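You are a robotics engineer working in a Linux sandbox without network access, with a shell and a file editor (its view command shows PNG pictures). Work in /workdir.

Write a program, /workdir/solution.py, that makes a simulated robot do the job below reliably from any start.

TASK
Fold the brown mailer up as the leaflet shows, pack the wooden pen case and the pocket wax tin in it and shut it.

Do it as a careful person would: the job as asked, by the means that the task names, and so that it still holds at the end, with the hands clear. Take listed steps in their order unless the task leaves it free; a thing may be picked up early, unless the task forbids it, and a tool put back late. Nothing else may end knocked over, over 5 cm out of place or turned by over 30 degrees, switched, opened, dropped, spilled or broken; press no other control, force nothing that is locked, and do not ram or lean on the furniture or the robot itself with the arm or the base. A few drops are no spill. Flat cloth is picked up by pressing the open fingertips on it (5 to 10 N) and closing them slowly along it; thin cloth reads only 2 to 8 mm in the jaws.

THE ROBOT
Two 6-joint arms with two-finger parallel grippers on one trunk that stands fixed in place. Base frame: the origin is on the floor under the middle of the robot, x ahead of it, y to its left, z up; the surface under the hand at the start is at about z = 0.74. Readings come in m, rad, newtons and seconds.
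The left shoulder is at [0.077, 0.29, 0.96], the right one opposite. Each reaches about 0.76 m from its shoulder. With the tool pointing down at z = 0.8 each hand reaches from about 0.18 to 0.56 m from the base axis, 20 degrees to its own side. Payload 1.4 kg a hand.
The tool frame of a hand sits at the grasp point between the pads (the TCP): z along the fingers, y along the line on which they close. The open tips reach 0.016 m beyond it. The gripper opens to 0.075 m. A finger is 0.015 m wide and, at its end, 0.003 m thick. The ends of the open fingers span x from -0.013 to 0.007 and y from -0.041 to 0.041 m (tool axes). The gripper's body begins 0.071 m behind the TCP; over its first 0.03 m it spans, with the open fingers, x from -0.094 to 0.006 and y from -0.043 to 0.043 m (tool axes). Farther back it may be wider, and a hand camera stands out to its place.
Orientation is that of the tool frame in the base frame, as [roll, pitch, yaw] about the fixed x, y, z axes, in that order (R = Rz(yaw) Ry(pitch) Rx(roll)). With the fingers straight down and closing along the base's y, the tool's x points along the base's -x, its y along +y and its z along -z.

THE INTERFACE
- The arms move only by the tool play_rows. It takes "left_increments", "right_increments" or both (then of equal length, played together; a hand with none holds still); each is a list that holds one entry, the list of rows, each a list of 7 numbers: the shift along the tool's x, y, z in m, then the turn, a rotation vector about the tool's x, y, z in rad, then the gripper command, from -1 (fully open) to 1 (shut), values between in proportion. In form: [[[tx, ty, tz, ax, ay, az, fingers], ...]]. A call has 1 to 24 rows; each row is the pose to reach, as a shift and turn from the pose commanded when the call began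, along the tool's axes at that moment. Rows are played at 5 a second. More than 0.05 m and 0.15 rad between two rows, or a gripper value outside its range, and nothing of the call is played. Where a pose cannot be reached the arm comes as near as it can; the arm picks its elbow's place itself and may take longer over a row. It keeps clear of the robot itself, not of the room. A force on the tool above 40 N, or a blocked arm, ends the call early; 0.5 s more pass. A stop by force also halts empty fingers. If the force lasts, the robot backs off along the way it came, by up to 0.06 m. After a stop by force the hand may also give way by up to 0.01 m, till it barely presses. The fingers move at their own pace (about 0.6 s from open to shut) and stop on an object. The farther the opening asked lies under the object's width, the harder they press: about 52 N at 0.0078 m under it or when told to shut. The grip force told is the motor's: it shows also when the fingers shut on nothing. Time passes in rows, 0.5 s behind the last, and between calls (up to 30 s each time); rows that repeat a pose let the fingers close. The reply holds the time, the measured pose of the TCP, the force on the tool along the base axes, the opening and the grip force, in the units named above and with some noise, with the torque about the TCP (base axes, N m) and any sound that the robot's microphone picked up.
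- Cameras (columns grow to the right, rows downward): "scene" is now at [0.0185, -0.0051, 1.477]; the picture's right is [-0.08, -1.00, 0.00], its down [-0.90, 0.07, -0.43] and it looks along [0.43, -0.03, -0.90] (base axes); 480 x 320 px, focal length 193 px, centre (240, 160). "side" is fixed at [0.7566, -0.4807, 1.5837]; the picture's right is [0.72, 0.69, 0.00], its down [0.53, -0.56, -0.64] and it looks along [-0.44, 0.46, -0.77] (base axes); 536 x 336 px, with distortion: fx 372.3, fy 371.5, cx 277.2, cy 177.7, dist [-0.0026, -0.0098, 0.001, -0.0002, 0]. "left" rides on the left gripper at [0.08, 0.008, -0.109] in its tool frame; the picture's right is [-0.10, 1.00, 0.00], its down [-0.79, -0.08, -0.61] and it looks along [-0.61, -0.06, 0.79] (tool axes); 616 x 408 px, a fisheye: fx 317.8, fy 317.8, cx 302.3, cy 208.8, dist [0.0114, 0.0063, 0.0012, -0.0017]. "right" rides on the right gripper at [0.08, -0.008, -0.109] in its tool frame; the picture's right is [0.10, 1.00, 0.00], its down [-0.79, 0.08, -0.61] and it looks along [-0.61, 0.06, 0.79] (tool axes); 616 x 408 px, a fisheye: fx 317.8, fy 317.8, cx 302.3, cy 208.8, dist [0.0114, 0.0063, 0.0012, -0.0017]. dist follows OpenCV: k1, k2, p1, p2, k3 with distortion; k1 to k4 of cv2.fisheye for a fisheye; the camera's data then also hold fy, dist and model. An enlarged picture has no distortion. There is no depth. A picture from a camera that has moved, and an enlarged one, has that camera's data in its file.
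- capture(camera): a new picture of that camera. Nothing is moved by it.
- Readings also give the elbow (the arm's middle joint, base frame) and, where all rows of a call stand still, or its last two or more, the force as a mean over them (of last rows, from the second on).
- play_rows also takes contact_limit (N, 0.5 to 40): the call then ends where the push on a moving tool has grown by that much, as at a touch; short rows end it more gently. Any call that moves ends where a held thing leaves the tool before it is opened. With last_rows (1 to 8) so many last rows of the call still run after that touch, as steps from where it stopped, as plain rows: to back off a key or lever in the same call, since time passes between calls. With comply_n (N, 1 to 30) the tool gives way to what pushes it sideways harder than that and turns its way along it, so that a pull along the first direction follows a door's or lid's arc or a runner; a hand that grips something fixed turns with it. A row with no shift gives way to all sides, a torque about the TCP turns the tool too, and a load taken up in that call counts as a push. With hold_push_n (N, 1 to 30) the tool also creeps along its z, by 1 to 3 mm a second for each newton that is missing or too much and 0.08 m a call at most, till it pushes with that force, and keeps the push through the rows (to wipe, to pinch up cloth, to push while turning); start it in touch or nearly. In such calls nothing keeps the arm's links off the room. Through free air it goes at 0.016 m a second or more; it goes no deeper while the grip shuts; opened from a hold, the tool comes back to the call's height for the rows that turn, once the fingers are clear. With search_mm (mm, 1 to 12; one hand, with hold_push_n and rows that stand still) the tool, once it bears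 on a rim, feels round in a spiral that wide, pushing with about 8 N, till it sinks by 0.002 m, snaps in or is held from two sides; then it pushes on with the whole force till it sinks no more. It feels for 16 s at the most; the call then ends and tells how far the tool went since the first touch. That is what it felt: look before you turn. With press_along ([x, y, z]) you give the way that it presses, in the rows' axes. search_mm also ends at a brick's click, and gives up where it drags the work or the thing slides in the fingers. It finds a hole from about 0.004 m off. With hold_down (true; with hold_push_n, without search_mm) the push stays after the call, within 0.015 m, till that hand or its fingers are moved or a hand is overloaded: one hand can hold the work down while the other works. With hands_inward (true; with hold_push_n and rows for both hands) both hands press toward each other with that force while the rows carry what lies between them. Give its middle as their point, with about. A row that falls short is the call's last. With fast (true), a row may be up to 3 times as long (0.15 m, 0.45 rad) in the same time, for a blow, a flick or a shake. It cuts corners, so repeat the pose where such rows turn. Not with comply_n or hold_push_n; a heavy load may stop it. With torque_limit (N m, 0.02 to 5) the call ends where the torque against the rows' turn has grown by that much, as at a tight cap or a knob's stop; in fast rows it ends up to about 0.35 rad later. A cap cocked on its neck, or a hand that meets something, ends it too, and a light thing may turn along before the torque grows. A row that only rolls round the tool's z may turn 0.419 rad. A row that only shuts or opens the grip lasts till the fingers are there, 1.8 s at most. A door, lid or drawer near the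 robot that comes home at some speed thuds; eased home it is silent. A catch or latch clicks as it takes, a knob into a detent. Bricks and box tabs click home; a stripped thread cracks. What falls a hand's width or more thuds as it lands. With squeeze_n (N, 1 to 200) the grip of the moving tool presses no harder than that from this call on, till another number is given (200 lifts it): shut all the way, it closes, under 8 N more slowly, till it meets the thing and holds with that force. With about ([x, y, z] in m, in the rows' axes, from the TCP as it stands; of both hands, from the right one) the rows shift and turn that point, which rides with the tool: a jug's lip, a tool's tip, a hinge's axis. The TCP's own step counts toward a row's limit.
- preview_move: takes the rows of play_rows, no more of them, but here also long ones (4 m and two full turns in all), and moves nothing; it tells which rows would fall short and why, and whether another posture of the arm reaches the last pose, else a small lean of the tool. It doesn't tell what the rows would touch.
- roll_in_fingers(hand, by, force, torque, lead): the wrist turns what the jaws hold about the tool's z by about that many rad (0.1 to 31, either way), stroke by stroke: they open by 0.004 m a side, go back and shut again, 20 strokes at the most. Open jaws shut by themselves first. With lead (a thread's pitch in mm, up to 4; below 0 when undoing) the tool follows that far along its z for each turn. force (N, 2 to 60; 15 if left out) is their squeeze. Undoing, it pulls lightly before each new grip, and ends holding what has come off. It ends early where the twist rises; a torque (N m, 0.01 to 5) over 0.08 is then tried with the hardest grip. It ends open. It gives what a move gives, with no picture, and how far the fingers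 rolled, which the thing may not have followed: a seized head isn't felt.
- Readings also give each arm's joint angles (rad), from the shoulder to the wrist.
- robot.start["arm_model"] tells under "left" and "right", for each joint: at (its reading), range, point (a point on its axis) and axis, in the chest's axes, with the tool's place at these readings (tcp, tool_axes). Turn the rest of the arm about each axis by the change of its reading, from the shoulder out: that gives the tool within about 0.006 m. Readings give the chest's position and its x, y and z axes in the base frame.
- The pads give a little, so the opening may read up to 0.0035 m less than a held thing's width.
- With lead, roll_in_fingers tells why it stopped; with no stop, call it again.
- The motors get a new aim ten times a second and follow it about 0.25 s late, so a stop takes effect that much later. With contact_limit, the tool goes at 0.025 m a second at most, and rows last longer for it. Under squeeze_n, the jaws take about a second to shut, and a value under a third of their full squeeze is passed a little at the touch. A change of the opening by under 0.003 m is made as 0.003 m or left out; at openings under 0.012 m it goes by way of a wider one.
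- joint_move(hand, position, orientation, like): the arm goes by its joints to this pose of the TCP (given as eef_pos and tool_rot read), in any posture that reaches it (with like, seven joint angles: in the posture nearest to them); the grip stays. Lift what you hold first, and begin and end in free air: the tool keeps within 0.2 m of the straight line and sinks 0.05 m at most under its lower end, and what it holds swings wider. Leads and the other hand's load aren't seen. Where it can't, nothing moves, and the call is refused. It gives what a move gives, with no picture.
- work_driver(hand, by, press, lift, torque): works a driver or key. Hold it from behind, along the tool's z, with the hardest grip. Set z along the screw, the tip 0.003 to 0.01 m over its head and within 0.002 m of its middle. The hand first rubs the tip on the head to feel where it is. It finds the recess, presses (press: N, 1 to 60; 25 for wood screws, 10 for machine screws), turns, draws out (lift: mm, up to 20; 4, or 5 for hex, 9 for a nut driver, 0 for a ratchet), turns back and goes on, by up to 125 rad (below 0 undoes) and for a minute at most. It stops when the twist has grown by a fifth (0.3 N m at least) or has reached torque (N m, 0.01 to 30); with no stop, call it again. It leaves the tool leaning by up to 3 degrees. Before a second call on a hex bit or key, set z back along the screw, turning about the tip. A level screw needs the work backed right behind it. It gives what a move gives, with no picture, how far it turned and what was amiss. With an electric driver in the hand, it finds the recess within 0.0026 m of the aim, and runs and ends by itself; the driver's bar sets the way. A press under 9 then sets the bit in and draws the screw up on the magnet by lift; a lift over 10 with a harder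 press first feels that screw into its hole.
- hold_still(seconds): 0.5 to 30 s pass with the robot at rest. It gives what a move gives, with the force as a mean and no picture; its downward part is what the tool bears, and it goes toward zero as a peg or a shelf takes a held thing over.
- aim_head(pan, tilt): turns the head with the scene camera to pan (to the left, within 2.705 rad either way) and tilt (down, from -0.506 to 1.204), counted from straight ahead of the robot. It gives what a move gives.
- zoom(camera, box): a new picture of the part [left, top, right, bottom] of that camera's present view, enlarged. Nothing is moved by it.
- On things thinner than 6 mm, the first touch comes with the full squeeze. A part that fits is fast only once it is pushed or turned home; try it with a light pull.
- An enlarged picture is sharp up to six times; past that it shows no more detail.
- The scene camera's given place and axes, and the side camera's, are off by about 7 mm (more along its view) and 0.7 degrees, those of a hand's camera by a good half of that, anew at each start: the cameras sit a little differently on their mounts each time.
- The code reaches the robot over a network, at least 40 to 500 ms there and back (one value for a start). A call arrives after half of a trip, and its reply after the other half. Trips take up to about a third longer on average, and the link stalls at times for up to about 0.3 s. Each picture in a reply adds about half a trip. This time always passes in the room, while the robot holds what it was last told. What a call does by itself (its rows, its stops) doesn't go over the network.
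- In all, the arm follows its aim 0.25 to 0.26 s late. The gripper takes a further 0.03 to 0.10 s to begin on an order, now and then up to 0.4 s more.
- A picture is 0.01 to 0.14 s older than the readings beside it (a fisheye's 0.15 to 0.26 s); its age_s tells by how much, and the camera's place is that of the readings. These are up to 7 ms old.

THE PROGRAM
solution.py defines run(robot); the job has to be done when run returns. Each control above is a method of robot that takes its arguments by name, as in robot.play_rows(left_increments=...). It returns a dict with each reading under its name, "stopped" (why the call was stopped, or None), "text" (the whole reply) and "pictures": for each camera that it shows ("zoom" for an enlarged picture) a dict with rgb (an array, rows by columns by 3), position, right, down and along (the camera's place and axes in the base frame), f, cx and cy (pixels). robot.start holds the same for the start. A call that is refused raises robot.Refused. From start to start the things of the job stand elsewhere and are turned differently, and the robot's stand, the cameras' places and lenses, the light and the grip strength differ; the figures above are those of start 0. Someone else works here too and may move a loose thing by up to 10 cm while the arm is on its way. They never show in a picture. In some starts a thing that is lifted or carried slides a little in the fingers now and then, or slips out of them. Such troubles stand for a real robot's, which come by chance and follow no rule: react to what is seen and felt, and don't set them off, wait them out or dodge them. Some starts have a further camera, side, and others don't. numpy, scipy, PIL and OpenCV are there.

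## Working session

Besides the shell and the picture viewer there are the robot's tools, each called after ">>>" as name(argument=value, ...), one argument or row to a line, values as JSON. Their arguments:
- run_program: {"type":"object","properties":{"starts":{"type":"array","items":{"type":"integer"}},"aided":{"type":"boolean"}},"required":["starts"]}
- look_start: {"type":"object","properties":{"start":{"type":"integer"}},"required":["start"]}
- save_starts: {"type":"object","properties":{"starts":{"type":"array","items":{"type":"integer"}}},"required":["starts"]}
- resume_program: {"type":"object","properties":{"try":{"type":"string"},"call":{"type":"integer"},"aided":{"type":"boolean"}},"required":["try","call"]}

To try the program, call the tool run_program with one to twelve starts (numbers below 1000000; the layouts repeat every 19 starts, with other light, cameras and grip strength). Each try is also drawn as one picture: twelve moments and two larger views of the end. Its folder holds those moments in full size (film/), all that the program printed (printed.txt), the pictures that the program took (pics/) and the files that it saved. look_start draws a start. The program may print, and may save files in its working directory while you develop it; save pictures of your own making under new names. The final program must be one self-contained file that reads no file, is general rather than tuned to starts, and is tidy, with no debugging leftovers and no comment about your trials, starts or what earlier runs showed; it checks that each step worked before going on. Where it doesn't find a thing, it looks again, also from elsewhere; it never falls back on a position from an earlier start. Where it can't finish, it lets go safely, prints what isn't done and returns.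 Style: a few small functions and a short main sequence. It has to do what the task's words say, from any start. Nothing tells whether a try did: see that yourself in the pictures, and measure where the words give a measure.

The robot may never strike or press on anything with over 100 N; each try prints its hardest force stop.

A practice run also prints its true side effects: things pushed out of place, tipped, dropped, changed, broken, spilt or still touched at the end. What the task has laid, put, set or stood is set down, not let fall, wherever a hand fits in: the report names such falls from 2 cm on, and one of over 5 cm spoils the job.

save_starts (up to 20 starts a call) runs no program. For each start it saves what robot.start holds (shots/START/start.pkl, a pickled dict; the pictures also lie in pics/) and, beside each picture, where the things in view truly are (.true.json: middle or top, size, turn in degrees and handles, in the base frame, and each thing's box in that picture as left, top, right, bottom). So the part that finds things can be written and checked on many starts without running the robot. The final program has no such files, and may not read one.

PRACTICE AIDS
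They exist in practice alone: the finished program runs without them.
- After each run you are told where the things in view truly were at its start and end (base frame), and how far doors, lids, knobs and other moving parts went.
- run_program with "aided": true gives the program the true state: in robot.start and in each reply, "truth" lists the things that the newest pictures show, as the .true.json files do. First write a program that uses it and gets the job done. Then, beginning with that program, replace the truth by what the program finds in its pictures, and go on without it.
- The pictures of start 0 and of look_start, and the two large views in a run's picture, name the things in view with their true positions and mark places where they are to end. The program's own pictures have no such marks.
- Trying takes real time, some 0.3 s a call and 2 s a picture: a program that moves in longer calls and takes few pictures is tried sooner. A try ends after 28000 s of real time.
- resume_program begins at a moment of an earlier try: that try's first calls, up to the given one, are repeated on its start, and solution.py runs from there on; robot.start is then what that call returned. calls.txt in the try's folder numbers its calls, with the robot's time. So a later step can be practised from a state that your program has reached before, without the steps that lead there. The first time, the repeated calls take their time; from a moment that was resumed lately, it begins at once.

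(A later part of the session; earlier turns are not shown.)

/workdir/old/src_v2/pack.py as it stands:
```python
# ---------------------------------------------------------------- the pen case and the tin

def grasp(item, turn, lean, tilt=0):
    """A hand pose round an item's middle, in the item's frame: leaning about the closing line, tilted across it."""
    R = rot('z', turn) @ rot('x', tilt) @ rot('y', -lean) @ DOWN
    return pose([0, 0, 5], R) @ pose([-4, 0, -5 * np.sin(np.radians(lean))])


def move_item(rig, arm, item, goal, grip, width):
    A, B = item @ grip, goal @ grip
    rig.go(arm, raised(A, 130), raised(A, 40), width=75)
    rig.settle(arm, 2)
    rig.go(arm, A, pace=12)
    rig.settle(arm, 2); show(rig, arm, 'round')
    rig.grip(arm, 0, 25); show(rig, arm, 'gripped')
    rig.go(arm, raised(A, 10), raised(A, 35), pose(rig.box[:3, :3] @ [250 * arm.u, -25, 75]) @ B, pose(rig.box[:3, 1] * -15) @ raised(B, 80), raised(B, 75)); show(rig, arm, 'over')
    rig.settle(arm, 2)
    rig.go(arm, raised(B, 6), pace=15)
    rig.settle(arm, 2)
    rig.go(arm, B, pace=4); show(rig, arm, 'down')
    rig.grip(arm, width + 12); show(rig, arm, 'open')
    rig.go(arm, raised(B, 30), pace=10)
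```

```bash
cd /workdir && cat src/fold.py
```

```text
# ---------------------------------------------------------------- moves that all steps use

def held(rig, arm, inward=0, ahead=0, spin=0):
    """A hand's orientation in the mailer's frame, squared to the mailer. With all three zero its fingers point down
    and close from side to side, and its camera faces the robot. Spin turns the camera outward; then the fingers tilt
    away from the robot and toward the other hand."""
    square = rot('z', -90 * round(heading(rig.box) / 90))
    return square @ rot('x', -arm.side * inward) @ rot('y', -ahead) @ rot('z', -arm.side * spin) @ DOWN


def raised(T, mm):
    return pose([0, 0, mm]) @ T


def drawn_back(T, mm):
    return T @ pose([0, 0, -mm])


def lowest(R, y=0):
    """The corner of the fingertip that meets the table first."""
    return np.array([np.interp(R[2, 0], [-0.1, 0.1], [6, -4]), y, 0])


def pad(R, width, way):
    """The tip of the pad of that finger which lies this way from the other."""
    return np.array([1, width / 2 * np.sign(R[:, 1] @ way), 0])


def parked(arm):
    return pose([290, 400 * arm.side, 930], DOWN)


def park(rig, *arms):
    paths = {arm: arm.line(parked(arm), pace=42) for arm in arms or rig.arms if gap(arm.aim, parked(arm))[0] > 1}
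    if paths:
        rig.play(paths)


def let_up(rig, *arms, height=25):
    for arm in arms:
        arm.force = np.zeros(3)
    rig.play({arm: arm.line(raised(arm.aim, 3), raised(arm.aim, 15), pace=12)
              + steps(raised(arm.aim, 15), raised(arm.aim, height), 25, 1) for arm in arms})


def recover(rig):
    """Lets go of whatever the hands hold and takes them clear of the work."""
    for arm in sorted(rig.arms, key=lambda arm: -arm.now()[2, 3]):
        arm.restart()
        try:
            if gap(arm.aim, parked(arm))[0] > 30:
                rig.grip(arm, min(arm.opening + 20, 75) if arm.opening > 1 else 0)
                back = drawn_back(arm.aim, 70)
                rig.go(arm, back, raised(back, max(TABLE + 150 - back[2, 3], 1)), pace=20)
        except Trouble:
            pass
        rig.jump(arm, parked(arm))


def hold(rig, arm, spot, R, newtons=18):
    """Presses the mailer's floor down on the table with shut fingers."""
    tip = lowest(R)
    T = rig.at([*spot, 14], R, tip)
    rig.go(arm, raised(T, 110), T, width=0)
    rig.settle(arm, 2)
    rig.go(arm, raised(T, -10), pace=5)
    rig.press(arm, newtons, tip); show(rig, arm, 'hold')


def clamp(rig, arm):
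    """Holds the mailer down by the finished side wall at the hand's own end."""
    T = rig.at([97.3 * arm.u, -20, 35], held(rig, arm, 0, 25))
    rig.go(arm, raised(T, 110), raised(T, 45), width=40)
    rig.settle(arm, 2)
    rig.go(arm, T, pace=15)
    rig.grip(arm, 0, 30)
    rig.press(arm, 6); show(rig, arm, 'clamp')


def unclamp(rig, arm):
    rig.press(arm, 0)
    rig.grip(arm, 40)
    let_up(rig, arm, height=90)


def push(rig, name, angles, spot, R, newtons=0):
    """A row in which the shut fingertips push on this spot of a panel's outer face."""
    M = folded(name, {**rig.angles, **angles})
    p = apply(M, [*spot, -2.5])
    return rig.at([*p[:2], max(p[2], 6)], R), newtons * (rig.box @ M)[:3, 2]


# ---------------------------------------------------------------- bringing the mailer round

def drag(rig, goal, x_range):
    """Slides the flat blank toward this pose under one fingertip of each hand, set as far apart as they can be."""
    distance, angle = gap(rig.box, goal)
    end = between(rig.box, goal, min(1, 50 / (angle + 1e-6), 140 / (distance + 1e-6)))
    spots = np.array([(x, y, 3) for x in range(-210, 211, 10) for y in range(-100, 271, 10)
                      if cv2.pointPolygonTest(np.float32(OUTLINE), (x, y), True) > 17])
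    tracks = np.array([apply(between(rig.box, end, u), spots) for u in np.linspace(0, 1.06, 16)])
    beyond = abs(tracks[..., 0] - tracks[..., 0].clip(*x_range)).max(0)
    paths = {}
    for arm in rig.arms:
        track = tracks[:, np.argmax(arm.side * tracks[8, :, 1] - 5 * beyond - 0.1 * abs(tracks[8, :, 0] - end[0, 3]))]
        R = rot('x', -8 * arm.side) @ rot('y', -15) @ rot('z', -75 * arm.side) @ DOWN
        paths[arm], arm.width = [pose(p, R) for p in track], 0
    rig.play({arm: arm.line(raised(path[0], 70), raised(path[0], 12), pace=42) for arm, path in paths.items()})
    rig.play({arm: arm.line(path[0], pace=6) for arm, path in paths.items()})
    for arm, path in paths.items():
        pulls = [3.5 * unit((B - A)[:3, 3]) - 7 * UP for A, B in zip(path, path[1:])]
        paths[arm] = [(path[0], -7 * UP)] * 2 + list(zip(path[1:], pulls)) + [(path[-1], pulls[-1]), (path[-1], -7 * UP)]
    rig.play(paths)
    for arm in rig.arms: show(rig, arm, 'dragged')
    rig.box = end
    let_up(rig, *rig.arms, height=60)


def carry(rig, goal):
    """Takes the mailer by its front wall and slides it toward this pose, as far as one grip allows."""
    plans = []
    for arm in rig.arms:
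        for u in (-1, 1):
            grip = pose([30 * u, -57.5, 35], rot('z', 90 + 90 * u) @ DOWN)
            path = [B @ grip for B in [rig.box] + steps(rig.box, goal, 12, 5)]
            room = np.minimum.accumulate([margin(arm.side, T) for T in path])
            n = max((room > 0.1).sum(), 1)
            plans.append((n + min(room[n - 1], 0.9), arm, path[:n], grip))
    _, arm, path, grip = max(plans, key=lambda plan: plan[0])
    rig.go(arm, raised(path[0], 140), raised(path[0], 45), width=55)
    rig.go(arm, path[0], pace=15)
    rig.grip(arm, 0, 30); show(rig, arm, 'gripped')
    rig.go(arm, *[raised(T, 4) for T in path], path[-1])
    rig.settle(arm, 3); show(rig, arm, 'carried')
    rig.grip(arm, 40)
    rig.box, rig.angles['front'] = path[-1] @ inv(grip), 89
    let_up(rig, arm, height=140)


# ---------------------------------------------------------------- the front and back walls

def crease_axes(name):
    """A flat panel's crease: its axis, and the level direction that leads from it out across the panel."""
    axis = np.array([*PANELS[name][2], 0.0])
    return axis, np.cross(UP, axis)


def along(rig, x):
    """The mailer's X of a spot on a long wall that lies this far beyond the working line, away from the robot."""
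    return np.sign(rig.box[0, 0]) * (x + np.clip(385 - rig.box[0, 3], 0, 45))


def pry(rig, arm, name, x, y, newtons=26):
    """Lifts a flat flap. One fingertip presses the card down beyond the crease; the other stands on the table, grips
    the flap's edge and takes it up as the hand leans in."""
    axis, out = crease_axes(name)
    R = rot(axis, -3.5) @ held(rig, arm, 0, 25)
    tip = lowest(R, -37 * np.sign(R[:, 1] @ out))
    spot = np.array([along(rig, x), y, 0]) - 68 * out
    rig.go(arm, rig.at(spot + 90 * UP, R, tip), rig.at(spot + 12 * UP, R, tip), width=75, squeeze_n=16)
    rig.settle(arm)
    rig.go(arm, rig.at(spot + 3 * UP, R, tip), pace=5)
    rig.press(arm, newtons / 2, tip * [1, -0.3, 1])
    rig.press(arm, newtons, tip * [1, 0.25, 1]); show(rig, arm, 'pressed')
    rig.grip(arm, 0, 16); show(rig, arm, 'gripped')
    for share in (0.5, 0.75):
        rig.press(arm, newtons, tip * [1, share, 1])
    if arm.opening > 52:
        arm.point = tip = tip * [1, arm.opening / 75, 1]
        p = apply(inv(rig.box) @ arm.aim, tip)
        rig.go(arm, *[rig.at(p, rot(axis, a) @ R, tip) for a in np.linspace(0, 45, 13)[1:]]); show(rig, arm, 'lean')
        rig.angles[name] = 17
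    rig.grip(arm, min(arm.opening + 10, 75))
    rig.press(arm, 3, tip)
    let_up(rig, arm, height=70); show(rig, arm, 'open')


def bearing(rig, arm, name):
    """The angle to which the fingertips have pushed this wall."""
    p = apply(inv(rig.box), arm.now()[:3, 3]) - [*PANELS[name][1], 1.5]
    return np.degrees(np.arctan2(p[2], p @ crease_axes(name)[1]))


def overbend(rig, arm, name, row, give):
    """Leans on a wall till it lies far over, and stays there while the crease sets."""
    newtons = 9
    for _ in range(6):
        rig.play({arm: [row(WALL_BEND, newtons)] * 2}); show(rig, arm, 'bend %.0f %.0f' % (newtons, bearing(rig, arm, name)))
        short = WALL_BEND - bearing(rig, arm, name)
        if short < 1.5:
            break
        newtons = min(newtons + short / give, 26)
    rig.play({arm: [row(WALL_BEND, 0.7 * newtons)]})
    rig.call('hold_still', seconds=10); show(rig, arm, 'dwell')
    rig.play({arm: [row(a) for a in np.linspace(WALL_BEND, 55, 12)]}); show(rig, arm, 'out')
    rig.angles[name] = 86


WALL_BEND = 146


def raise_front(rig, arm):
    """The fingers slide under the pried front wall and fold it far over, so that it springs back to upright."""
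    def row(a, newtons=0, r=46):
        R = held(rig, arm, np.interp(a, [35, 130], [58, 30]), 5)
        return push(rig, 'front', {'front': a}, (along(rig, 25), -57.5 - r), R, newtons)

    other = rig.other(arm)
    hold(rig, other, (along(rig, -10), 35), held(rig, other, 45, 5))
    rig.go(arm, raised(row(0, r=80)[0], 70), row(0, r=80)[0], width=0)
    rig.settle(arm)
    rig.go(arm, row(0, r=42)[0], pace=10); show(rig, arm, 'under')
    rig.play({arm: [row(a, min(a / 6, 7)) for a in np.linspace(12, WALL_BEND, 24)]})
    overbend(rig, arm, 'front', row, 1.2)
    rig.go(arm, pose(-rig.box[:3, 1] * 30) @ raised(arm.aim, 50), pace=20)
    let_up(rig, other, height=90)


def raise_back(rig, arm):
    """The fingers slide under the pried tuck and lift the lid, then fold the back wall far over."""
    def lift(a, y=215, newtons=2.0):
        R = held(rig, arm, np.interp(a, [20, 100], [58, 45]), 5)
        return push(rig, 'lid', {'back': a, 'lid': min(a / 3, 9)}, (along(rig, -20), y), R, newtons)

    def row(a, newtons=0):
        R = held(rig, arm, np.interp(a, [80, 150], [58, 35]), 5)
        return push(rig, 'back', {'back': a}, (along(rig, -20), 57.5 + 46), R, newtons)

    other = rig.other(arm)
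    hold(rig, other, (along(rig, 35), -12), held(rig, other, 30, 5), 20)
    if rig.angles['back'] < 35:
        rig.go(arm, raised(lift(0, 305)[0], 70), lift(0, 305)[0], width=0)
        rig.settle(arm)
        rig.go(arm, lift(0, 262)[0], pace=10); show(rig, arm, 'under')
        rig.play({arm: [lift(a, np.interp(a, [3, 30], [255, 200])) for a in np.linspace(3, 105, 20)]}); show(rig, arm, 'lifted')
        rig.play({arm: [lift(a, 200, 0) for a in np.linspace(95, 25, 9)]})
    else:
        rig.go(arm, raised(lift(25, 310, 0)[0], 60), lift(15, 310, 0)[0], lift(20, 200, 0)[0], width=0)
    rig.go(arm, row(35)[0], pace=15); show(rig, arm, 'under')
    rig.play({arm: [row(a, np.interp(a, [45, 100, 140], [0, 6, 9])) for a in np.linspace(40, WALL_BEND, 22)]})
    overbend(rig, arm, 'back', row, 0.6)
    rig.angles['lid'] = -22
    rig.go(arm, pose(rig.box[:3, 1] * 130) @ arm.aim)
    let_up(rig, other, height=16)
    rig.go(other, drawn_back(other.aim, 90), pace=25)


# ---------------------------------------------------------------- the ears and the side walls

def hold_floor(rig, arm, y=0):
    hold(rig, arm, (47 * arm.u, y), held(rig, arm, 25, 10, 90))


def turn_ear(rig, arm, wall):
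    """Pushes an ear round into the box, so far that it springs back to square."""
    name, v = f'{arm.name} {wall} ear', 1 if wall == 'back' else -1

    def row(a, newtons=0):
        u = np.interp(a, [80, 150], [0, 1])
        R = held(rig, arm, *((55 - 5 * u, 25, 45 * u) if wall == 'back' else (36 + 10 * u, 24 - 30 * u, 85)))
        return push(rig, name, {name: a}, (139 * arm.u, np.interp(a, [0, 70], [72, 84]) * v), R, newtons)

    start = pose(rig.box[:3, 1] * (37 + 12 * v) * v) @ row(0)[0]
    rig.go(arm, raised(drawn_back(start, 70), 70), drawn_back(start, 70), start, width=0)
    rig.settle(arm, 3)
    rig.go(arm, row(0)[0], pace=15); show(rig, arm, 'at ear')
    rig.play({arm: [row(a, 1.5) for a in np.linspace(5, 150, 18)]}); show(rig, arm, 'in')
    rig.call('hold_still', seconds=4)
    rig.play({arm: [row(a) for a in np.linspace(150, 45, 9)]}); show(rig, arm, 'out')
    rig.go(arm, drawn_back(arm.aim, 70), raised(drawn_back(arm.aim, 70), 70))


def turn_ears(rig, arm):
    hold_floor(rig, rig.other(arm))
    for wall in ('back', 'front'):
        if rig.angles[f'{arm.name} {wall} ear'] < 76:
            turn_ear(rig, arm, wall)
    let_up(rig, rig.other(arm), height=110)


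def rock(rig, arm):
    """Takes the mailer by its front wall and tips it toward the hand's own end, so that the table bends that side up."""
    grip = pose([30 * arm.u, -57.5, 28], held(rig, arm, 5, 0, 90))
    path = [rig.box @ about(np.array([100.7 * arm.u, 0, 0]), 'y', a * arm.u) @ grip for a in np.linspace(0, 38, 8)]
    rig.go(arm, raised(path[0], 150), raised(path[0], 50), width=55)
    rig.go(arm, path[0], pace=15)
    rig.grip(arm, 0)
    rig.play({arm: [(T, -3 * UP) for T in path + path[-1:] * 4]}); show(rig, arm, 'tipped')
    rig.play({arm: [(T, 0 * UP) for T in path[::-1]]})
    rig.settle(arm, 2)
    rig.grip(arm, 40)
    let_up(rig, arm, height=130); show(rig, arm, 'rocked')


def right_back(rig, arm):
    """Nudges the lid's wing from behind till the back wall stands upright."""
    name, R = arm.name + ' wing', held(rig, arm, 58, 0, 50)
    rows = [push(rig, name, {'back': a}, (125 * arm.u, 185), R)[0] for a in np.linspace(rig.angles['back'] - 10, 94, 8)]
    rig.go(arm, raised(drawn_back(rows[0], 70), 40), drawn_back(rows[0], 70), rows[0], width=0)
    rig.go(arm, *rows, pace=12)
    rig.settle(arm, 2); show(rig, arm, 'upright')
    rig.go(arm, rows[-3], drawn_back(rows[-3], 80))


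def roll_over(rig, arm):
    """Raises a side wall and rolls its inner wall over the ears, till the jaws stand astride both."""
    end = arm.name

    def row(a, newtons=0, x=None):
        over = np.interp(a, [0, 115, 270], [0, 25, 180])
        top = min(0.65 * over, 90)
        M = folded(end + ' inner', {end + ' outer': a - over, end + ' top': top, end + ' inner': over - top})
        p = apply(M, [(x or np.interp(a, [185, 235], [213, 222])) * arm.u, 0, 0])
        R = held(rig, arm, np.interp(a, [20, 115, 180], [58, 35, 0]), np.interp(a, [20, 115], [5, 25]))
        width = np.interp(a, [70, 115, 185, 205, 245], [0, 72, 72, 68, 36])
        force = (rig.box @ M)[:3, 2] if a < 186 else -UP
        return rig.at([*p[:2], max(p[2], 6)], R, pad(R, width, [-arm.u, 0, 0])), newtons * force, width

    rig.go(arm, raised(row(0, x=250)[0], 70), row(0, x=250)[0], width=0, squeeze_n=200)
    rig.settle(arm)
    rig.go(arm, row(0)[0], pace=10); show(rig, arm, 'under')
    rig.play({arm: [row(a, np.interp(a, [0, 30, 100, 130], [0, 2, 2, 4.5])) for a in np.linspace(6, 185, 36)]}); show(rig, arm, 'over')
    rig.play({arm: [row(a, 4) for a in np.linspace(190, 245, 12)]}); show(rig, arm, 'down')
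    rig.go(arm, astride(rig, arm, 11, 10), width=32); show(rig, arm, 'low')


def astride(rig, arm, z, inward=0):
    return rig.at([(97.3 - inward) * arm.u, 0, z], held(rig, arm, 0, 25))


def seat(rig, arm):
    """Pinches the rolled wall together at its foot, then pushes the inner wall down till its tabs click."""
    arm.force = np.zeros(3)
    rig.go(arm, astride(rig, arm, 11), width=18)
    rig.grip(arm, 0, 45); show(rig, arm, 'pinched')
    for squeeze in (18, 13):
        if rig.clicks < 2:
            rig.grip(arm, 18)
            rig.go(arm, astride(rig, arm, 19), pace=5)
            rig.grip(arm, 0, squeeze); show(rig, arm, 'light')
            for newtons in (10, 16, 22, 26):
                if rig.clicks < 2:
                    rig.press(arm, newtons); show(rig, arm, 'press')
            rig.press(arm, 0)
    rig.grip(arm, 35)
    let_up(rig, arm, height=120); show(rig, arm, 'away')


def fold_side(rig, arm):
    other = rig.other(arm)
    second = rig.angles[other.name + ' outer'] > 85
    clamp(rig, other) if second else hold_floor(rig, other)
    if not second and rig.angles['back'] < 85:
        right_back(rig, arm)
    rig.clicks = 0
    roll_over(rig, arm)
    seat(rig, arm)
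    if rig.clicks:
        rig.angles.update({f'{arm.name} {part}': 90 for part in ('outer', 'top', 'inner')})
    unclamp(rig, other) if second else let_up(rig, other, height=110)
```

```bash
cd /workdir && cat src/pack.py src/lid.py src/main.py
```

```text
# ---------------------------------------------------------------- the pen case and the tin
# An item's frame lies under its middle; the pen case's X runs along it.

WIDTH = {'pen case': 36, 'tin': 51}
LEAN = {'pen case': 30, 'tin': 20}


def grasp(name):
    """The hand's pose round an item, in the item's frame, with the camera on the side of -X."""
    return pose([0, 0, 5], rot('y', -LEAN[name]) @ DOWN) @ pose([-4, 0, -5 * np.sin(np.radians(LEAN[name]))])


def turnings(name, T):
    """The poses in which an item looks the same as in T."""
    return [T @ slide([0, 0, a]) for a in range(0, 360, 15 if name == 'tin' else 180)]


def plan_move(rig, name, goals):
    """The arm, and the item's first and last pose, that leave the joints most room."""
    def room(arm, T):
        return min(margin(arm.side, raised(T @ grasp(name), z)) for z in (0, 60))

    plans = [(arm, *(max(poses, key=lambda T: room(arm, T)) for poses in (turnings(name, rig.items[name]), goals(arm))))
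             for arm in rig.arms]
    return max(plans, key=lambda plan: min(room(plan[0], plan[1]), 0.3) + 1e-3 * plan[0].side * plan[1][1, 3])


def pick(rig, arm, name, item):
    rig.go(arm, raised(item @ grasp(name), 130), raised(item @ grasp(name), 55), width=75)
    rig.settle(arm, 2)
    item = look_closely(rig, arm, name, item)
    rig.go(arm, raised(item @ grasp(name), 30), pace=20)
    rig.go(arm, item @ grasp(name), pace=12)
    rig.settle(arm, 2); show(rig, arm, 'round')
    rig.grip(arm, 0, 30); show(rig, arm, 'gripped')
    check_grip(arm, name)
    rig.go(arm, raised(arm.aim, 12), pace=8)


def check_grip(arm, name):
    if abs(arm.opening - WIDTH[name] + 1) > 5:
        raise Trouble(f'the {name} is not in the jaws')


def put_down(rig, arm, name, T):
    rig.go(arm, raised(T, 7), pace=15)
    rig.settle(arm, 2)
    rig.go(arm, T, pace=4); show(rig, arm, 'down')
    rig.grip(arm, WIDTH[name] + 12)
    rig.go(arm, raised(T, 30), pace=10)


def in_the_way(rig, name):
    ends = apply(rig.items[name], np.outer([-1, 1], [57 * (name == 'pen case'), 0, 0]))
    return abs(ends[:, 1]).min() < 412


def set_aside(rig, name):
    """Moves an item out to its own side of the table, just clear of the top."""
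    arm, item, goal = plan_move(rig, name, lambda arm: [pose([420, 440 * arm.side, TABLE])])
    pick(rig, arm, name, item)
    rig.go(arm, raised(goal @ grasp(name), 14), pace=25); show(rig, arm, 'carried')
    check_grip(arm, name)
    put_down(rig, arm, name, goal @ grasp(name))
    rig.go(arm, raised(arm.aim, 50))


def packed(rig, name):
    x, y = apply(inv(rig.box), rig.items[name][:3, 3])[:2]
    return abs(x) < 70 and abs(y) < 42


def pack(rig, name):
    """Carries an item round the front of the lid and sets it down in the box."""
    def goals(arm):
        return [rig.box @ (pose([0, 8, 3], rot('z', 90 + 90 * arm.u)) if name == 'pen case' else pose([0, -12, 3], rot('z', 90)))]

    arm, item, goal = plan_move(rig, name, goals)
    pick(rig, arm, name, item)
    T = goal @ grasp(name)
    beside = pose(rig.box[:3, :3] @ [260 * arm.u, -25, 0]) @ T
    rig.go(arm, raised(beside, 15), pace=25)
    check_grip(arm, name)
    T = goal @ look_in_hand(rig, arm, name)
    rig.go(arm, raised(beside, 75), pose(rig.box[:3, 1] * -15) @ raised(T, 80), raised(T, 75), pace=28); show(rig, arm, 'over')
    check_grip(arm, name)
    T = goal @ look_in_hand(rig, arm, name)
    rig.go(arm, raised(T, 75))
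    rig.settle(arm, 2)
    put_down(rig, arm, name, T)
    if name == 'pen case':
        push_back(rig, arm)
    rig.go(arm, raised(arm.aim, 110))


def push_back(rig, arm):
    """Slides the pen case against the back wall, to make room for the tin."""
    R = held(rig, arm, 15, 5, 90)
    rig.go(arm, rig.at([0, -26, 35], R), width=0)
    rig.go(arm, rig.at([0, -26, 10], R), pace=12)
    rig.settle(arm, 2)
    rig.go(arm, rig.at([0, 15, 10], R), pace=5)
    rig.settle(arm, 2); show(rig, arm, 'pushed')
    rig.go(arm, rig.at([0, -5, 14], R), rig.at([0, -5, 30], R))
# ---------------------------------------------------------------- the lid

def sideways(arm, lean):
    """A hand's orientation in the flat blank's axes for pinching a flap of the lid: the fingers point toward the
    back wall and lean in from the hand's own end."""
    return rot('z', -arm.u * lean) @ np.array([[arm.u, 0, 0], [0, 0, -1], [0, arm.u, 0]])


def crease_tuck(rig, arm):
    """Pinches the tuck from above and folds it toward the lid."""
    def grip(lid, tuck):
        M = folded('tuck', {**rig.angles, 'lid': lid, 'tuck': tuck})
        return rig.box @ M @ pose([55 * arm.u, 262, 1.5], sideways(arm, 22))

    lid = rig.angles['lid']
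    path = [grip(np.interp(a, [40, 85, 122], [max(lid, -22), -26, -50]), a) for a in np.linspace(40, 122, 16)]
    start = pose(grip(lid, rig.angles['tuck'])[:3, 3], path[0][:3, :3])
    clamp(rig, rig.other(arm))
    rig.go(arm, raised(drawn_back(start, 55), 15), drawn_back(start, 55), width=65)
    rig.settle(arm, 3)
    rig.go(arm, start, pace=15)
    rig.grip(arm, 0, 25); show(rig, arm, 'pinched')
    rig.play({arm: path})
    rig.settle(arm, 3); show(rig, arm, 'folded')
    rig.call('hold_still', seconds=6)
    rig.play({arm: path[:4:-1]}); show(rig, arm, 'back')
    rig.grip(arm, 60)
    rig.go(arm, drawn_back(arm.aim, 60), raised(drawn_back(arm.aim, 80), 20), pace=20)
    rig.angles.update(lid=-20, tuck=62)
    park(rig, arm)
    unclamp(rig, rig.other(arm))


def bend_wing(rig, arm):
    """Pinches a wing from the side and turns it forward."""
    name = arm.name + ' wing'

    def grip(lid, a):
        M = folded(name, {**rig.angles, 'lid': lid, name: a})
        return rig.box @ M @ pose([120 * arm.u, 176, 1.5], sideways(arm, 66))

    path = [grip(np.interp(a, [20, 60], [-6, -15]), a) for a in np.linspace(max(rig.angles[name], 10), 100, 14)]
    start = pose(grip(rig.angles['lid'], rig.angles[name])[:3, 3], path[0][:3, :3])
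    rig.go(arm, raised(drawn_back(start, 60), 40), drawn_back(start, 50), width=60)
    rig.settle(arm, 3)
    rig.go(arm, start, pace=15)
    rig.grip(arm, 0, 35); show(rig, arm, 'pinched')
    rig.play({arm: path}); show(rig, arm, 'turned')
    rig.call('hold_still', seconds=4)
    rig.play({arm: path[:6:-1]})
    rig.grip(arm, 40); show(rig, arm, 'open')
    rig.go(arm, drawn_back(arm.aim, 55), pace=20)
    rig.angles.update({'lid': -16, name: 55})


def pinch_wing(rig, arm, seconds):
    """One fingertip pushes a bent wing round; the other goes behind the lid, and they pinch the fold flat."""
    name = arm.name + ' wing'
    R = folded('lid', {'back': 90, 'lid': max(rig.angles['lid'], -8)})[:3, :3] @ sideways(arm, 76)

    def row(a, newtons=0, off=0):
        p = apply(folded(name, {**rig.angles, name: a}), [128 * arm.u, 168, -1 - off])
        width = 39 * np.sin(np.radians(max(a, 90))) + np.interp(a, [110, 165], [22, 6])
        return rig.at(p, R, pad(R, width, [0, -1, 0])), rig.box[:3, 0] * -arm.u * newtons, width

    start = row(rig.angles[name] - 5, 0, 10)[0]
    rig.go(arm, drawn_back(start, 45), start, width=62, squeeze_n=20)
    rig.settle(arm, 2); show(rig, arm, 'before')
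    sweep = np.linspace(rig.angles[name], 165, 20)
    rig.play({arm: [row(a, np.interp(a, [50, 100, 140, 165], [0, 2.5, 2, 0])) for a in sweep]}); show(rig, arm, 'swept')
    rig.grip(arm, 0, 20); show(rig, arm, 'pinched')
    rig.call('hold_still', seconds=seconds)
    rig.play({arm: [row(a) for a in np.linspace(160, 75, 11)]}); show(rig, arm, 'out')
    rig.go(arm, drawn_back(arm.aim, 60))
    rig.angles[name] = 96


def crease_wing(rig, arm):
    fresh = rig.angles[arm.name + ' wing'] < 45
    hold_floor(rig, rig.other(arm), -18)
    if fresh:
        bend_wing(rig, arm)
    pinch_wing(rig, arm, 1.5 if fresh else 6)
    let_up(rig, rig.other(arm), height=100)


def shut_lid(rig, arm):
    """One fingertip on the tuck brings the lid over; the jaws then hold the tuck bent while it enters the box, and the
    other fingertip presses the lid home."""
    def spots(lid, tuck):
        angles = {**rig.angles, 'lid': lid, 'tuck': tuck}
        return [apply(folded(name, angles), [25 * arm.u, y, -0.5]) for name, y in (('tuck', 266), ('lid', 197))]

    def row(p, way, ahead, width, force):
        R = rot('x', ahead) @ held(rig, arm, 20, 0, 90)
        return rig.at(p, R, pad(R, width, [0, way, 0]) + lowest(R)), rig.box[:3, :3] @ force, width

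    def over(lid):
        tuck = np.interp(lid, [start, middle], [rig.angles['tuck'], 122])
        force = np.interp(lid, [start, middle], [0.2, 1]) * np.array([0, np.interp(lid, [0, 30], [0, 2.5]), -5.5])
        width = np.interp(lid, [middle - 20, middle], [70, 50])
        return row(spots(lid, tuck)[0], -1, np.interp(lid, [-20, 10], [18, 0]), width, force)

    def bent(lid, u=0, newtons=3):
        front, back = spots(lid, 122)
        d = back - front
        ahead, width = np.degrees(np.arctan2(d[2], d[1])), np.linalg.norm(d)
        return row(back, 1, (1 - u) * ahead + 10 * u, (1 - u) * width + 70 * u, -newtons * UP)

    start = rig.angles['lid']
    middle = max(30, start + 5)
    T = over(start)[0]
    rig.go(arm, raised(T, 50), raised(T, 18), width=70, squeeze_n=14)
    rig.settle(arm, 2)
    rig.go(arm, T, pace=8)
    rig.play({arm: [over(a) for a in np.linspace(start, middle, 18)]}); show(rig, arm, 'over')
    rig.play({arm: [bent(a) for a in np.linspace(middle + 1, 67, 18)]}); show(rig, arm, 'bent')
    rig.play({arm: [bent(67 + u, u, 3 + 2 * u) for u in np.linspace(0, 1, 6)]}); show(rig, arm, 'open')
    rig.play({arm: [bent(a, 1, 6) for a in np.linspace(70, 90, 8)] + [bent(90, 1, 12)] * 2}); show(rig, arm, 'home')
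    rig.call('hold_still', seconds=12)
    let_up(rig, arm, height=70); show(rig, arm, 'away')
    rig.angles.update(lid=90, tuck=89)
# ---------------------------------------------------------------- the job

class Unfinished(Exception):
    """A step still fails after several attempts."""


def until(rig, what, done, act, *arguments, tries=4):
    """Repeats a step, with a new look after each attempt, till it is seen to be done."""
    for _ in range(tries):
        if done():
            return
        stage(rig, what)
        try:
            act(rig, *arguments)
            park(rig)
        except (Trouble, rig.robot.Refused) as trouble:
            say('TROUBLE', trouble)
            recover(rig)
        look(rig)
    if not done():
        raise Unfinished(what)


def near(rig, goal, mm, deg):
    distance, angle = gap(rig.box, goal)
    return distance < mm and angle < deg


def raise_walls(rig):
    """Turns the blank's lid toward one hand, where both long walls are in reach, and raises them."""
    angles = rig.angles
    back = rig.left if abs(heading(rig.box)) < 90 else rig.right
    front = rig.other(back)
    x = apply(rig.box, RIM)[:, 0]
    goal = pose([np.clip(x.max() - 240, 345, 395), -70 * back.side, TABLE], rot('z', 90 - 90 * back.side))
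    free = max(min(x.min(), 280) + 10, 235), min(x.max() - 60, 500)
    until(rig, 'turning the blank', lambda: near(rig, goal, 18, 7), drag, goal, free, tries=7)
    rig.loose |= {'tuck', 'front'}
    until(rig, 'lifting the tuck', lambda: angles['tuck'] > 8, pry, back, 'tuck', 10, 287, tries=5)
    until(rig, 'lifting the front wall', lambda: angles['front'] > 9, pry, front, 'front', 30, -119, tries=5)
    rig.loose |= {'left front ear', 'right front ear'}
    until(rig, 'the front wall', lambda: angles['front'] > 72, raise_front, front)
    rig.loose |= {'back', 'lid', 'left back ear', 'right back ear'}
    until(rig, 'the back wall', lambda: angles['back'] > 72, raise_back, back)


def fold_sides(rig):
    angles, goal = rig.angles, pose([392, 0, TABLE], rot('z', -90))
    until(rig, 'turning the mailer', lambda: near(rig, goal, 14, 6), carry, goal, tries=5)
    for arm in rig.arms:
        ears = [f'{arm.name} {wall} ear' for wall in ('front', 'back')]
        until(rig, f'the {arm.name} ears', lambda: min(angles[ear] for ear in ears) > 76, turn_ears, arm)
    for arm in rig.arms:
        outer = arm.name + ' outer'
        rig.loose |= {outer, arm.name + ' top', arm.name + ' inner'}
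        until(rig, f'lifting the {arm.name} side', lambda: angles[outer] > 8, rock, arm)
        until(rig, f'the {arm.name} side wall', lambda: angles[outer] > 85, fold_side, arm, tries=2)
        rig.loose -= {name for name in PANELS if name.startswith(arm.name) and 'wing' not in name} | {'front', 'back'}


def close(rig):
    angles = rig.angles
    rig.loose |= {'left wing', 'right wing'}
    until(rig, 'the tuck', lambda: angles['tuck'] > 45, crease_tuck, rig.left)
    for arm in rig.arms:
        until(rig, f'the {arm.name} wing', lambda: angles[arm.name + ' wing'] > 87, crease_wing, arm)
    until(rig, 'shutting the lid', lambda: angles['lid'] > 86, shut_lid, rig.right, tries=2)


def job(rig):
    for name in WIDTH:
        rig.wanted = name
        look(rig)
        until(rig, f'setting the {name} aside', lambda: not in_the_way(rig, name), set_aside, name)
    rig.wanted = None
    raise_walls(rig)
    fold_sides(rig)
    for name in WIDTH:
        rig.wanted = name
        look(rig)
        until(rig, f'packing the {name}', lambda: packed(rig, name), pack, name)
    rig.wanted = None
    close(rig)
```

```bash
cd /workdir && cat src/flat.py src/aid.py src/go.py src/dbg.py mk.sh res.sh sum.sh last.sh pics.sh dev.py; nproc; free -g
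```

```text
# ---------------------------------------------------------------- finding the flat blank

def along_outline(poly, step=4):
    """Points along a closed polygon and its outward normals there."""
    P, N = [], []
    for a, b in zip(poly, np.roll(poly, -1, 0)):
        length = np.linalg.norm(b - a)
        for u in np.arange(3, length - 2, step) if length > 7 else []:
            P.append([*(a + u * (b - a) / length), 2.8])
            N.append([(b - a)[1] / length, (a - b)[0] / length, 0])
    return np.array(P), np.array(N)


RIM, RIM_OUT = along_outline(OUTLINE)


def rim_edges(view, T, reach):
    """Where brown card meets grey table near each point of the outline, seen from the camera pose T."""
    uv = view.pixels(RIM, T)
    t = view.pixels(RIM + np.cross(RIM_OUT, [0, 0, 1]), T) - uv
    t /= np.linalg.norm(t, axis=1, keepdims=True) + 1e-9
    n = t[:, ::-1] * [1, -1]
    n *= np.sign(((view.pixels(RIM + RIM_OUT, T) - uv) * n).sum(1))[:, None]
    s = np.arange(-reach - 4, reach + 8.1, 0.5)
    c = sum(view.sample(uv[:, None] + s[None, :, None] * n[:, None] + k * t[:, None]) for k in (-1, 0, 1)) / 3
    warm = c[..., 0] - c[..., 2]
    drop = (warm[:, 6:-18] - warm[:, 10:-14]) * (c[:, 24:, 2] > 1.15 * c[:, :-24, 2])
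    k, i = np.clip(drop.argmax(1), 1, drop.shape[1] - 2), np.arange(len(uv))
    a, b, c = drop[i, k - 1], drop[i, k], drop[i, k + 1]
    shift = s[8:-16][k] + 0.5 * np.clip((a - c) / (2 * (a - 2 * b + c) - 1e-6), -1, 1)
    return uv + shift[:, None] * n, n, view.inside(uv, 4) & (b > 8)


def fit_rim(view, T, reaches, free=nudge, size=6):
    """Camera pose in the flat blank's frame, its information matrix and the number of edge points that agree."""
    for reach in reaches:
        e, n, ok = rim_edges(view, T, reach)
        if ok.sum() < 20:
            return T, np.eye(size), 0
        step = (lambda x: T @ free(x)) if size == 6 else (lambda x: free(x) @ T)
        r = least_squares(lambda x: ((view.pixels(RIM[ok], step(x)) - e[ok]) * n[ok]).sum(1), np.zeros(size),
                          loss='cauchy', f_scale=max(reach / 6, 0.5), x_scale='jac', max_nfev=25)
        T = step(r.x)
    return T, r.jac.T @ r.jac, int((abs(r.fun) < 1).sum())


def top_view(view, z, cell, x=(50, 850), y=(-650, 650)):
    """The picture laid on a level plane (rows along x, columns along y), the grid, and which cells it shows."""
    X, Y = np.meshgrid(np.arange(*x, cell), np.arange(*y, cell), indexing='ij')
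    P = np.stack([X, Y, np.full(X.shape, z)], -1)
    uv, eye = view.pixels(P), view.T[:3, 3]
    clear = eye[0] + (X - eye[0]) * (eye[2] - 890) / (eye[2] - z) > 165
    return view.sample(uv), P, view.inside(uv) & (clear | (eye[2] < 1300))


def table_tint(rgb, P, seen):
    """Log colour ratios (red to blue, green to blue) of the grey table."""
    c = np.log(rgb[seen & (abs(P[..., 0] - 420) < 200) & (abs(P[..., 1]) < 420)] + 4)
    c = c[c[:, 2] > np.percentile(c[:, 2], 45)]
    return np.median(c[:, :2] - c[:, 2:], 0)


def find_blank(view):
    """Pose of the flat blank in a head picture and how well its shape matches (0 to 1)."""
    cell = 5
    rgb, P, seen = top_view(view, TABLE + 3, cell)
    c = np.log(rgb + 4)
    brown = np.clip((c[..., 0] - c[..., 2] - table_tint(rgb, P, seen)[0] - 0.27) / 0.12, -1, 1) * seen
    brown = cv2.copyMakeBorder(brown.astype(np.float32), 64, 64, 64, 64, cv2.BORDER_CONSTANT)
    best = (-1,)
    for deg in range(0, 360, 3):
        shape = np.zeros((129, 129), np.uint8)
        cv2.fillPoly(shape, [np.round((OUTLINE @ rot('z', deg)[:2, :2].T / cell + 64)[:, ::-1] * 8).astype(np.int32)], 1, shift=3)
        ring = cv2.dilate(shape, np.ones((11, 11), np.uint8)) - shape
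        score = cv2.matchTemplate(brown, (shape / shape.sum() - ring / ring.sum()).astype(np.float32) / 2, cv2.TM_CCORR)
        i = np.unravel_index(score.argmax(), score.shape)
        best = max(best, (score[i], deg, i))
    M = pose([*P[best[2]][:2], TABLE], rot('z', best[1]))
    T = fit_rim(view, inv(M) @ view.T, (8, 4, 3), slide, 3)[0]
    return view.T @ inv(T), float(best[0])


def tip_pixel(grey, guess):
    """The end of the dark finger that stands up into the picture near this pixel."""
    u0, v0 = np.round(guess).astype(int) - 24
    crop = cv2.resize(cv2.GaussianBlur(grey[v0:v0 + 60, u0:u0 + 48], (0, 0), 0.6), None, fx=4, fy=4, interpolation=cv2.INTER_CUBIC)
    labels = cv2.connectedComponents((crop < (np.percentile(crop[-40:], 10) + np.median(crop[:100])) / 2).astype(np.uint8))[1]
    ys, xs = np.nonzero(labels == np.bincount(labels[-20:].ravel(), minlength=2)[1:].argmax() + 1)
    if len(ys) < 50:
        return guess
    top = np.sort(ys)[12]
    return np.array([u0 + (xs[ys < top + 20].mean() + 0.5) / 4 - 0.5, v0 + (top + 0.5) / 4 - 0.5])


TIPS = np.array([[5.5, -39.2, -0.5], [5.5, 39.2, -0.5]])
FULL = {'pen case': 'wooden pen case', 'tin': 'pocket wax tin'}


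def true_item(rig, name):
    t = rig.things[FULL[name]]
    return rig.box0 @ inv(rig.truth0) @ pose([t['centre'][0] * 1000, t['centre'][1] * 1000, t['centre'][2] * 1000 - 9], rot('z', t['yaw']))


def zoom_on(rig, P, rim=12):
    uv = rig.scene.pixels(P)
    lo, hi = uv.min(0) - rim, uv.max(0) + rim
    half = np.array([1.5, 1]) * max(*((hi - lo) / [3, 2]), 28)
    middle = np.clip((lo + hi) / 2, half, [480, 320] - half)
    return rig.call('zoom', camera='scene', box=[int(v) for v in (*(middle - half), *(middle + half))])


def look(rig):
    if rig.wanted: rig.call('capture', camera='scene')
    P = np.vstack([apply(rig.box @ folded(n, rig.angles), np.c_[p[3], np.zeros(len(p[3]))]) for n, p in PANELS.items()])
    zoom_on(rig, P)
    say(rig.n, 'LOOK', state(rig))
    rig.box = truth_box(rig); rig.angles.update(rig.tr)
    if rig.wanted:
        rig.items[rig.wanted] = true_item(rig, rig.wanted)
        say(rig.wanted, fmt(rig.items[rig.wanted][:3, 3]), 'in box', fmt((inv(rig.box) @ rig.items[rig.wanted])[:3, 3]), '%.0f' % heading(inv(rig.box) @ rig.items[rig.wanted]))


def look_closely(rig, arm, name, item):
    rig.call('capture', camera=arm.name)
    T = min(turnings(name, true_item(rig, name)), key=lambda T: gap(T, item)[1])
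    if name == 'tin': T = pose(T[:3, 3], item[:3, :3])
    if gap(T, item)[0] > 4: say('MOVED', gap(T, item))
    return T


def look_in_hand(rig, arm, name):
    rig.call('capture', camera=arm.name)
    say('in hand', fmt(apply(inv(arm.now() @ inv(grasp(name))), true_item(rig, name)[:3, 3])), 'tilt', rig.things[FULL[name]]['tilt'])
    return grasp(name)


def start_up(rig):
    for arm in rig.arms:
        rig.go(arm, parked(arm), pace=42)
        rig.jump(arm, parked(arm))
    rig.call('aim_head', pan=0, tilt=1.1)
    rig.scene = View(rig.call('capture', camera='scene')['pictures']['scene'])
    rig.box, score = find_blank(rig.scene)
    surveys = []
    for arm in rig.arms:
        surveys.append(survey(rig, arm))
        park(rig, arm)
    calibrate(rig, surveys)
    rig.box0, rig.truth0 = rig.box, truth_pose(rig)
    for arm in rig.arms: say(arm.zero * 1000, arm.mount[:3, 3], len(surveys[0][0]), len(surveys[1][0]))
    say('frame', (rig.box0 - rig.truth0)[:2, 3], heading(inv(rig.truth0) @ rig.box0))
_until = until


def until(rig, what, *a, **k):
    rig.finished = getattr(rig, 'finished', set())
    if what in STOP_AT: raise Unfinished('STOP ' + what)
    if what not in rig.finished:
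        _until(rig, what, *a, **k)
        rig.finished.add(what)


def stage(rig, what):
    say('##', what, 'call', rig.n, 't=%.0f' % rig.last['time'])
    pickle.dump(({k: ('View', vars(v)) if isinstance(v, View) else v for k, v in vars(rig).items() if k not in ('robot', 'arms', 'left', 'right')}, [vars(a) for a in rig.arms]), open(f'state_{rig.n}.pkl', 'wb'))


def main(rig):
    try:
        if not hasattr(rig, 'scene'): start_up(rig)
        job(rig)
        say('DONE')
    except Unfinished as e:
        say('UNFINISHED', e)


STOP_AT = ()


def run(robot):
    guarded(Rig(robot), main)
import pickle, time, glob
OUT = open('out.txt', 'w', buffering=1)
np.set_printoptions(precision=1, suppress=True, linewidth=220)
LOG = []
NAMES = {'front wall': 'front', 'back wall': 'back', 'lid': 'lid', 'tuck flap': 'tuck'}
for _e in ('left', 'right'):
    NAMES.update({f'{_e} {a}': f'{_e} {b}' for a, b in [('front ear', 'front ear'), ('back ear', 'back ear'), ('outer wall', 'outer'), ('wall top', 'top'), ('inner wall', 'inner'), ('lid wing', 'wing')]})


def say(*a, **k):
    print(*a, file=OUT, **k)


_call = Rig.call


def _logged(self, control, **kw):
    r = _call(self, control, **kw)
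    self.n = getattr(self, 'n', 0) + 1
    self.last = {k: v for k, v in r.items() if k != 'pictures'} if 'left_eef_pos' in r else {**getattr(self, 'last', {}), 'truth': r.get('truth')}
    if not hasattr(self, 'tr'): self.tr, self.things = {}, {}
    self.fresh = set()
    for t in r.get('truth') or []:
        self.things[t['name']] = t
        if 'now' in t:
            self.tr[NAMES[t['name'][13:]]] = t['now']; self.fresh.add(NAMES[t['name'][13:]])
    for l in r['text'].split('\n'):
        if 'out of reach' in l or 'sound' in l or 'heard' in l or 'click' in l: say(self.n, '!!', l[:300])
    extra = set(r) - getattr(self, 'keys', set(r)) - {'truth'}; self.keys = getattr(self, 'keys', set()) | set(r)
    extra = {k for k in extra if 'mean force' not in k and 'times' not in k and 'allow a turn' not in k and 'stopped in' not in k and 'taken' not in k and 'heard' not in k and 'out of reach' not in k}
    if extra: say(self.n, 'KEYS', {k: r[k] for k in extra})
    if r.get('stopped'): say(self.n, 'STOPPED', r['stopped'])
    if r.get('pictures'):
        LOG.append(dict(n=self.n, control=control, kw=kw, pictures=r['pictures'], tr=dict(self.tr), fresh=set(self.fresh), things=dict(self.things), box=self.box.copy(), angles=dict(self.angles),
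                        arms=[dict(vars(a)) for a in self.arms], extra={k: getattr(self, k) for k in ('head', 'truth0', 'box0') if hasattr(self, k)}))
    return r


Rig.call = _logged


def short(n):
    return ''.join(w[0] for w in n.split()) if ' ' in n else n


def truth_pose(rig):
    t = rig.things['brown mailer']
    return pose([t['centre'][0] * 1000, t['centre'][1] * 1000, TABLE], rot('z', t['yaw']))


def truth_box(rig):
    return rig.box0 @ inv(rig.truth0) @ truth_pose(rig)


def state(rig, full=False):
    if not rig.things: return ''
    d = inv(rig.box) @ truth_box(rig) if hasattr(rig, 'box0') else np.eye(4)
    t = rig.things['brown mailer']
    if not hasattr(rig, 'told') or full: rig.told = {}
    news = {k: v for k, v in rig.tr.items() if abs(v - rig.told.get(k, 0)) > 1.4}
    rig.told.update(news)
    return ' '.join('%s%s%.0f' % (short(k), '=' if k in rig.fresh else '~', v) for k, v in news.items()) + ' box%+.0f,%+.0f,%+.0f' % (d[0, 3], d[1, 3], heading(d)) + (' tilt%d' % t['tilt'] if t['tilt'] else '')


def fmt(v):
    return ','.join('%d' % round(x) for x in v)


def show(rig, arm, tag=''):
    T = arm.now()
    R = rig.box[:3, :3].T
    say(rig.n, tag, arm.name[0], fmt(apply(inv(rig.box), T[:3, 3])), 'e', fmt(R @ (T - arm.aim)[:3, 3]),
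        'F', fmt(R @ rig.last[arm.name + '_wrist_force']), 'w%.0f g%.0f' % (arm.opening, rig.last[arm.name + '_grip_force']), state(rig))


def save(rig, name=None):
    pickle.dump(LOG, open('log.pkl', 'wb'))
    if name:
        pickle.dump(({k: ('View', vars(v)) if isinstance(v, View) else v for k, v in vars(rig).items() if k not in ('robot', 'arms', 'left', 'right')}, [vars(a) for a in rig.arms]), open(f'state_{name}.pkl', 'wb'))
        say('STATE', name, 'call', rig.n)


def load(robot, run, name):
    rig = Rig(robot)
    d, arms = pickle.load(open(f'/workdir/runs/{run}/state_{name}.pkl', 'rb'))
    for k, v in d.items():
        if isinstance(v, tuple) and len(v) == 2 and isinstance(v[0], str) and v[0] == 'View':
            d[k] = View.__new__(View); vars(d[k]).update(v[1])
    vars(rig).update(d)
    for a, v in zip(rig.arms, arms):
        vars(a).update(v)
        if 'cmd' in v and 'sent' not in v: a.sent = v['cmd'] @ inv(TIP)
    return rig


def peek(rig, p=(0, 0, 30), half=75):
    u = rig.scene.pixels(apply(rig.box, p))
    rig.call('zoom', camera='scene', box=[int(u[0] - half), int(u[1] - half / 1.5), int(u[0] + half), int(u[1] + half / 1.5)])


def guarded(rig, f, *a):
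    try:
        f(rig, *a)
    except Trouble as e:
        say('TROUBLE', e)
    except Exception:
        import traceback; say('\n'.join(l[:150] for l in traceback.format_exc().split('\n') if '~~' not in l and '^^' not in l))
    say(state(rig, True))
    save(rig, "end")
#!/bin/bash
cd /workdir/src; out=/workdir/solution.py; : > $out
for f in geo kin cam box flat rig calib fold $(cat ../extra.txt 2>/dev/null) "$@"; do cat $f.py >> $out; printf '\n\n' >> $out; done
python3 -m py_compile $out
#!/bin/bash
# res.sh 060_start2 87 ['stop step'] [extra files]: build a solution that resumes there
cd /workdir; printf "STOP_AT = ('$3',)\ndef run(robot):\n    guarded(load(robot, '$1', $2), main)\n" > src/res.py; ./mk.sh dbg ${AID:-aid} go $4 res
#!/bin/bash
# sum.sh n: short summary of the last n runs
cd /workdir; for d in $(ls -d runs/* | sort -V | tail -${1:-1}); do echo "=== $d"; grep -E '^##|LOOK|TROUBLE|UNFIN|DONE|STOPPED|KEYS|!!|Error|File|MOVED' $d/out.txt | grep -v 'left the tool' | sed -E 's/ t=[0-9]+//; s/## (the )?//; s/ call / @/; s/^[0-9]+ LOOK */ ->/; s/[0-9]+ !! heard: //' | tr '\n' ' ' | sed 's/  */ /g' | cut -c1-2600; echo; done
#!/bin/bash
cd /workdir; d=$(ls -d runs/* | sort -V | tail -1); echo $d; cat $d/out.txt
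#!/bin/bash
# pics.sh cols scale n [pattern]: montage of the last n pictures of the last run
cd /workdir; d=$(ls -d runs/* | sort -V | tail -1); python3 mont.py my/a.png $1 $2 $(ls $d/pics/*$4.png | sort -V | tail -$3)
import sys,json,glob,pickle,os,time
for f in ('geo','kin','cam','box','flat'): exec(open(f'/workdir/src/{f}.py').read())
np.set_printoptions(precision=1,suppress=True,linewidth=200)
def loadpic(p):
    p=p.replace('.png','')
    d=json.load(open(p+'.json')); d['rgb']=cv2.imread(p+'.png')[:,:,::-1].copy(); return d
for f in ('rig','calib','fold'): exec(open(f'/workdir/src/{f}.py').read())
class FakeArm:
    def __init__(s,name): s.name,s.side,s.u=name,SIDE[name],-SIDE[name]
L,R=FakeArm('left'),FakeArm('right')
def BOX(x,y=0,yaw=-90): return pose([x,y,TABLE],rot('z',yaw))
2
               total        used        free      shared  buff/cache   available
Mem:               3           0           3           0           0           3
Swap:              0           0           0
```

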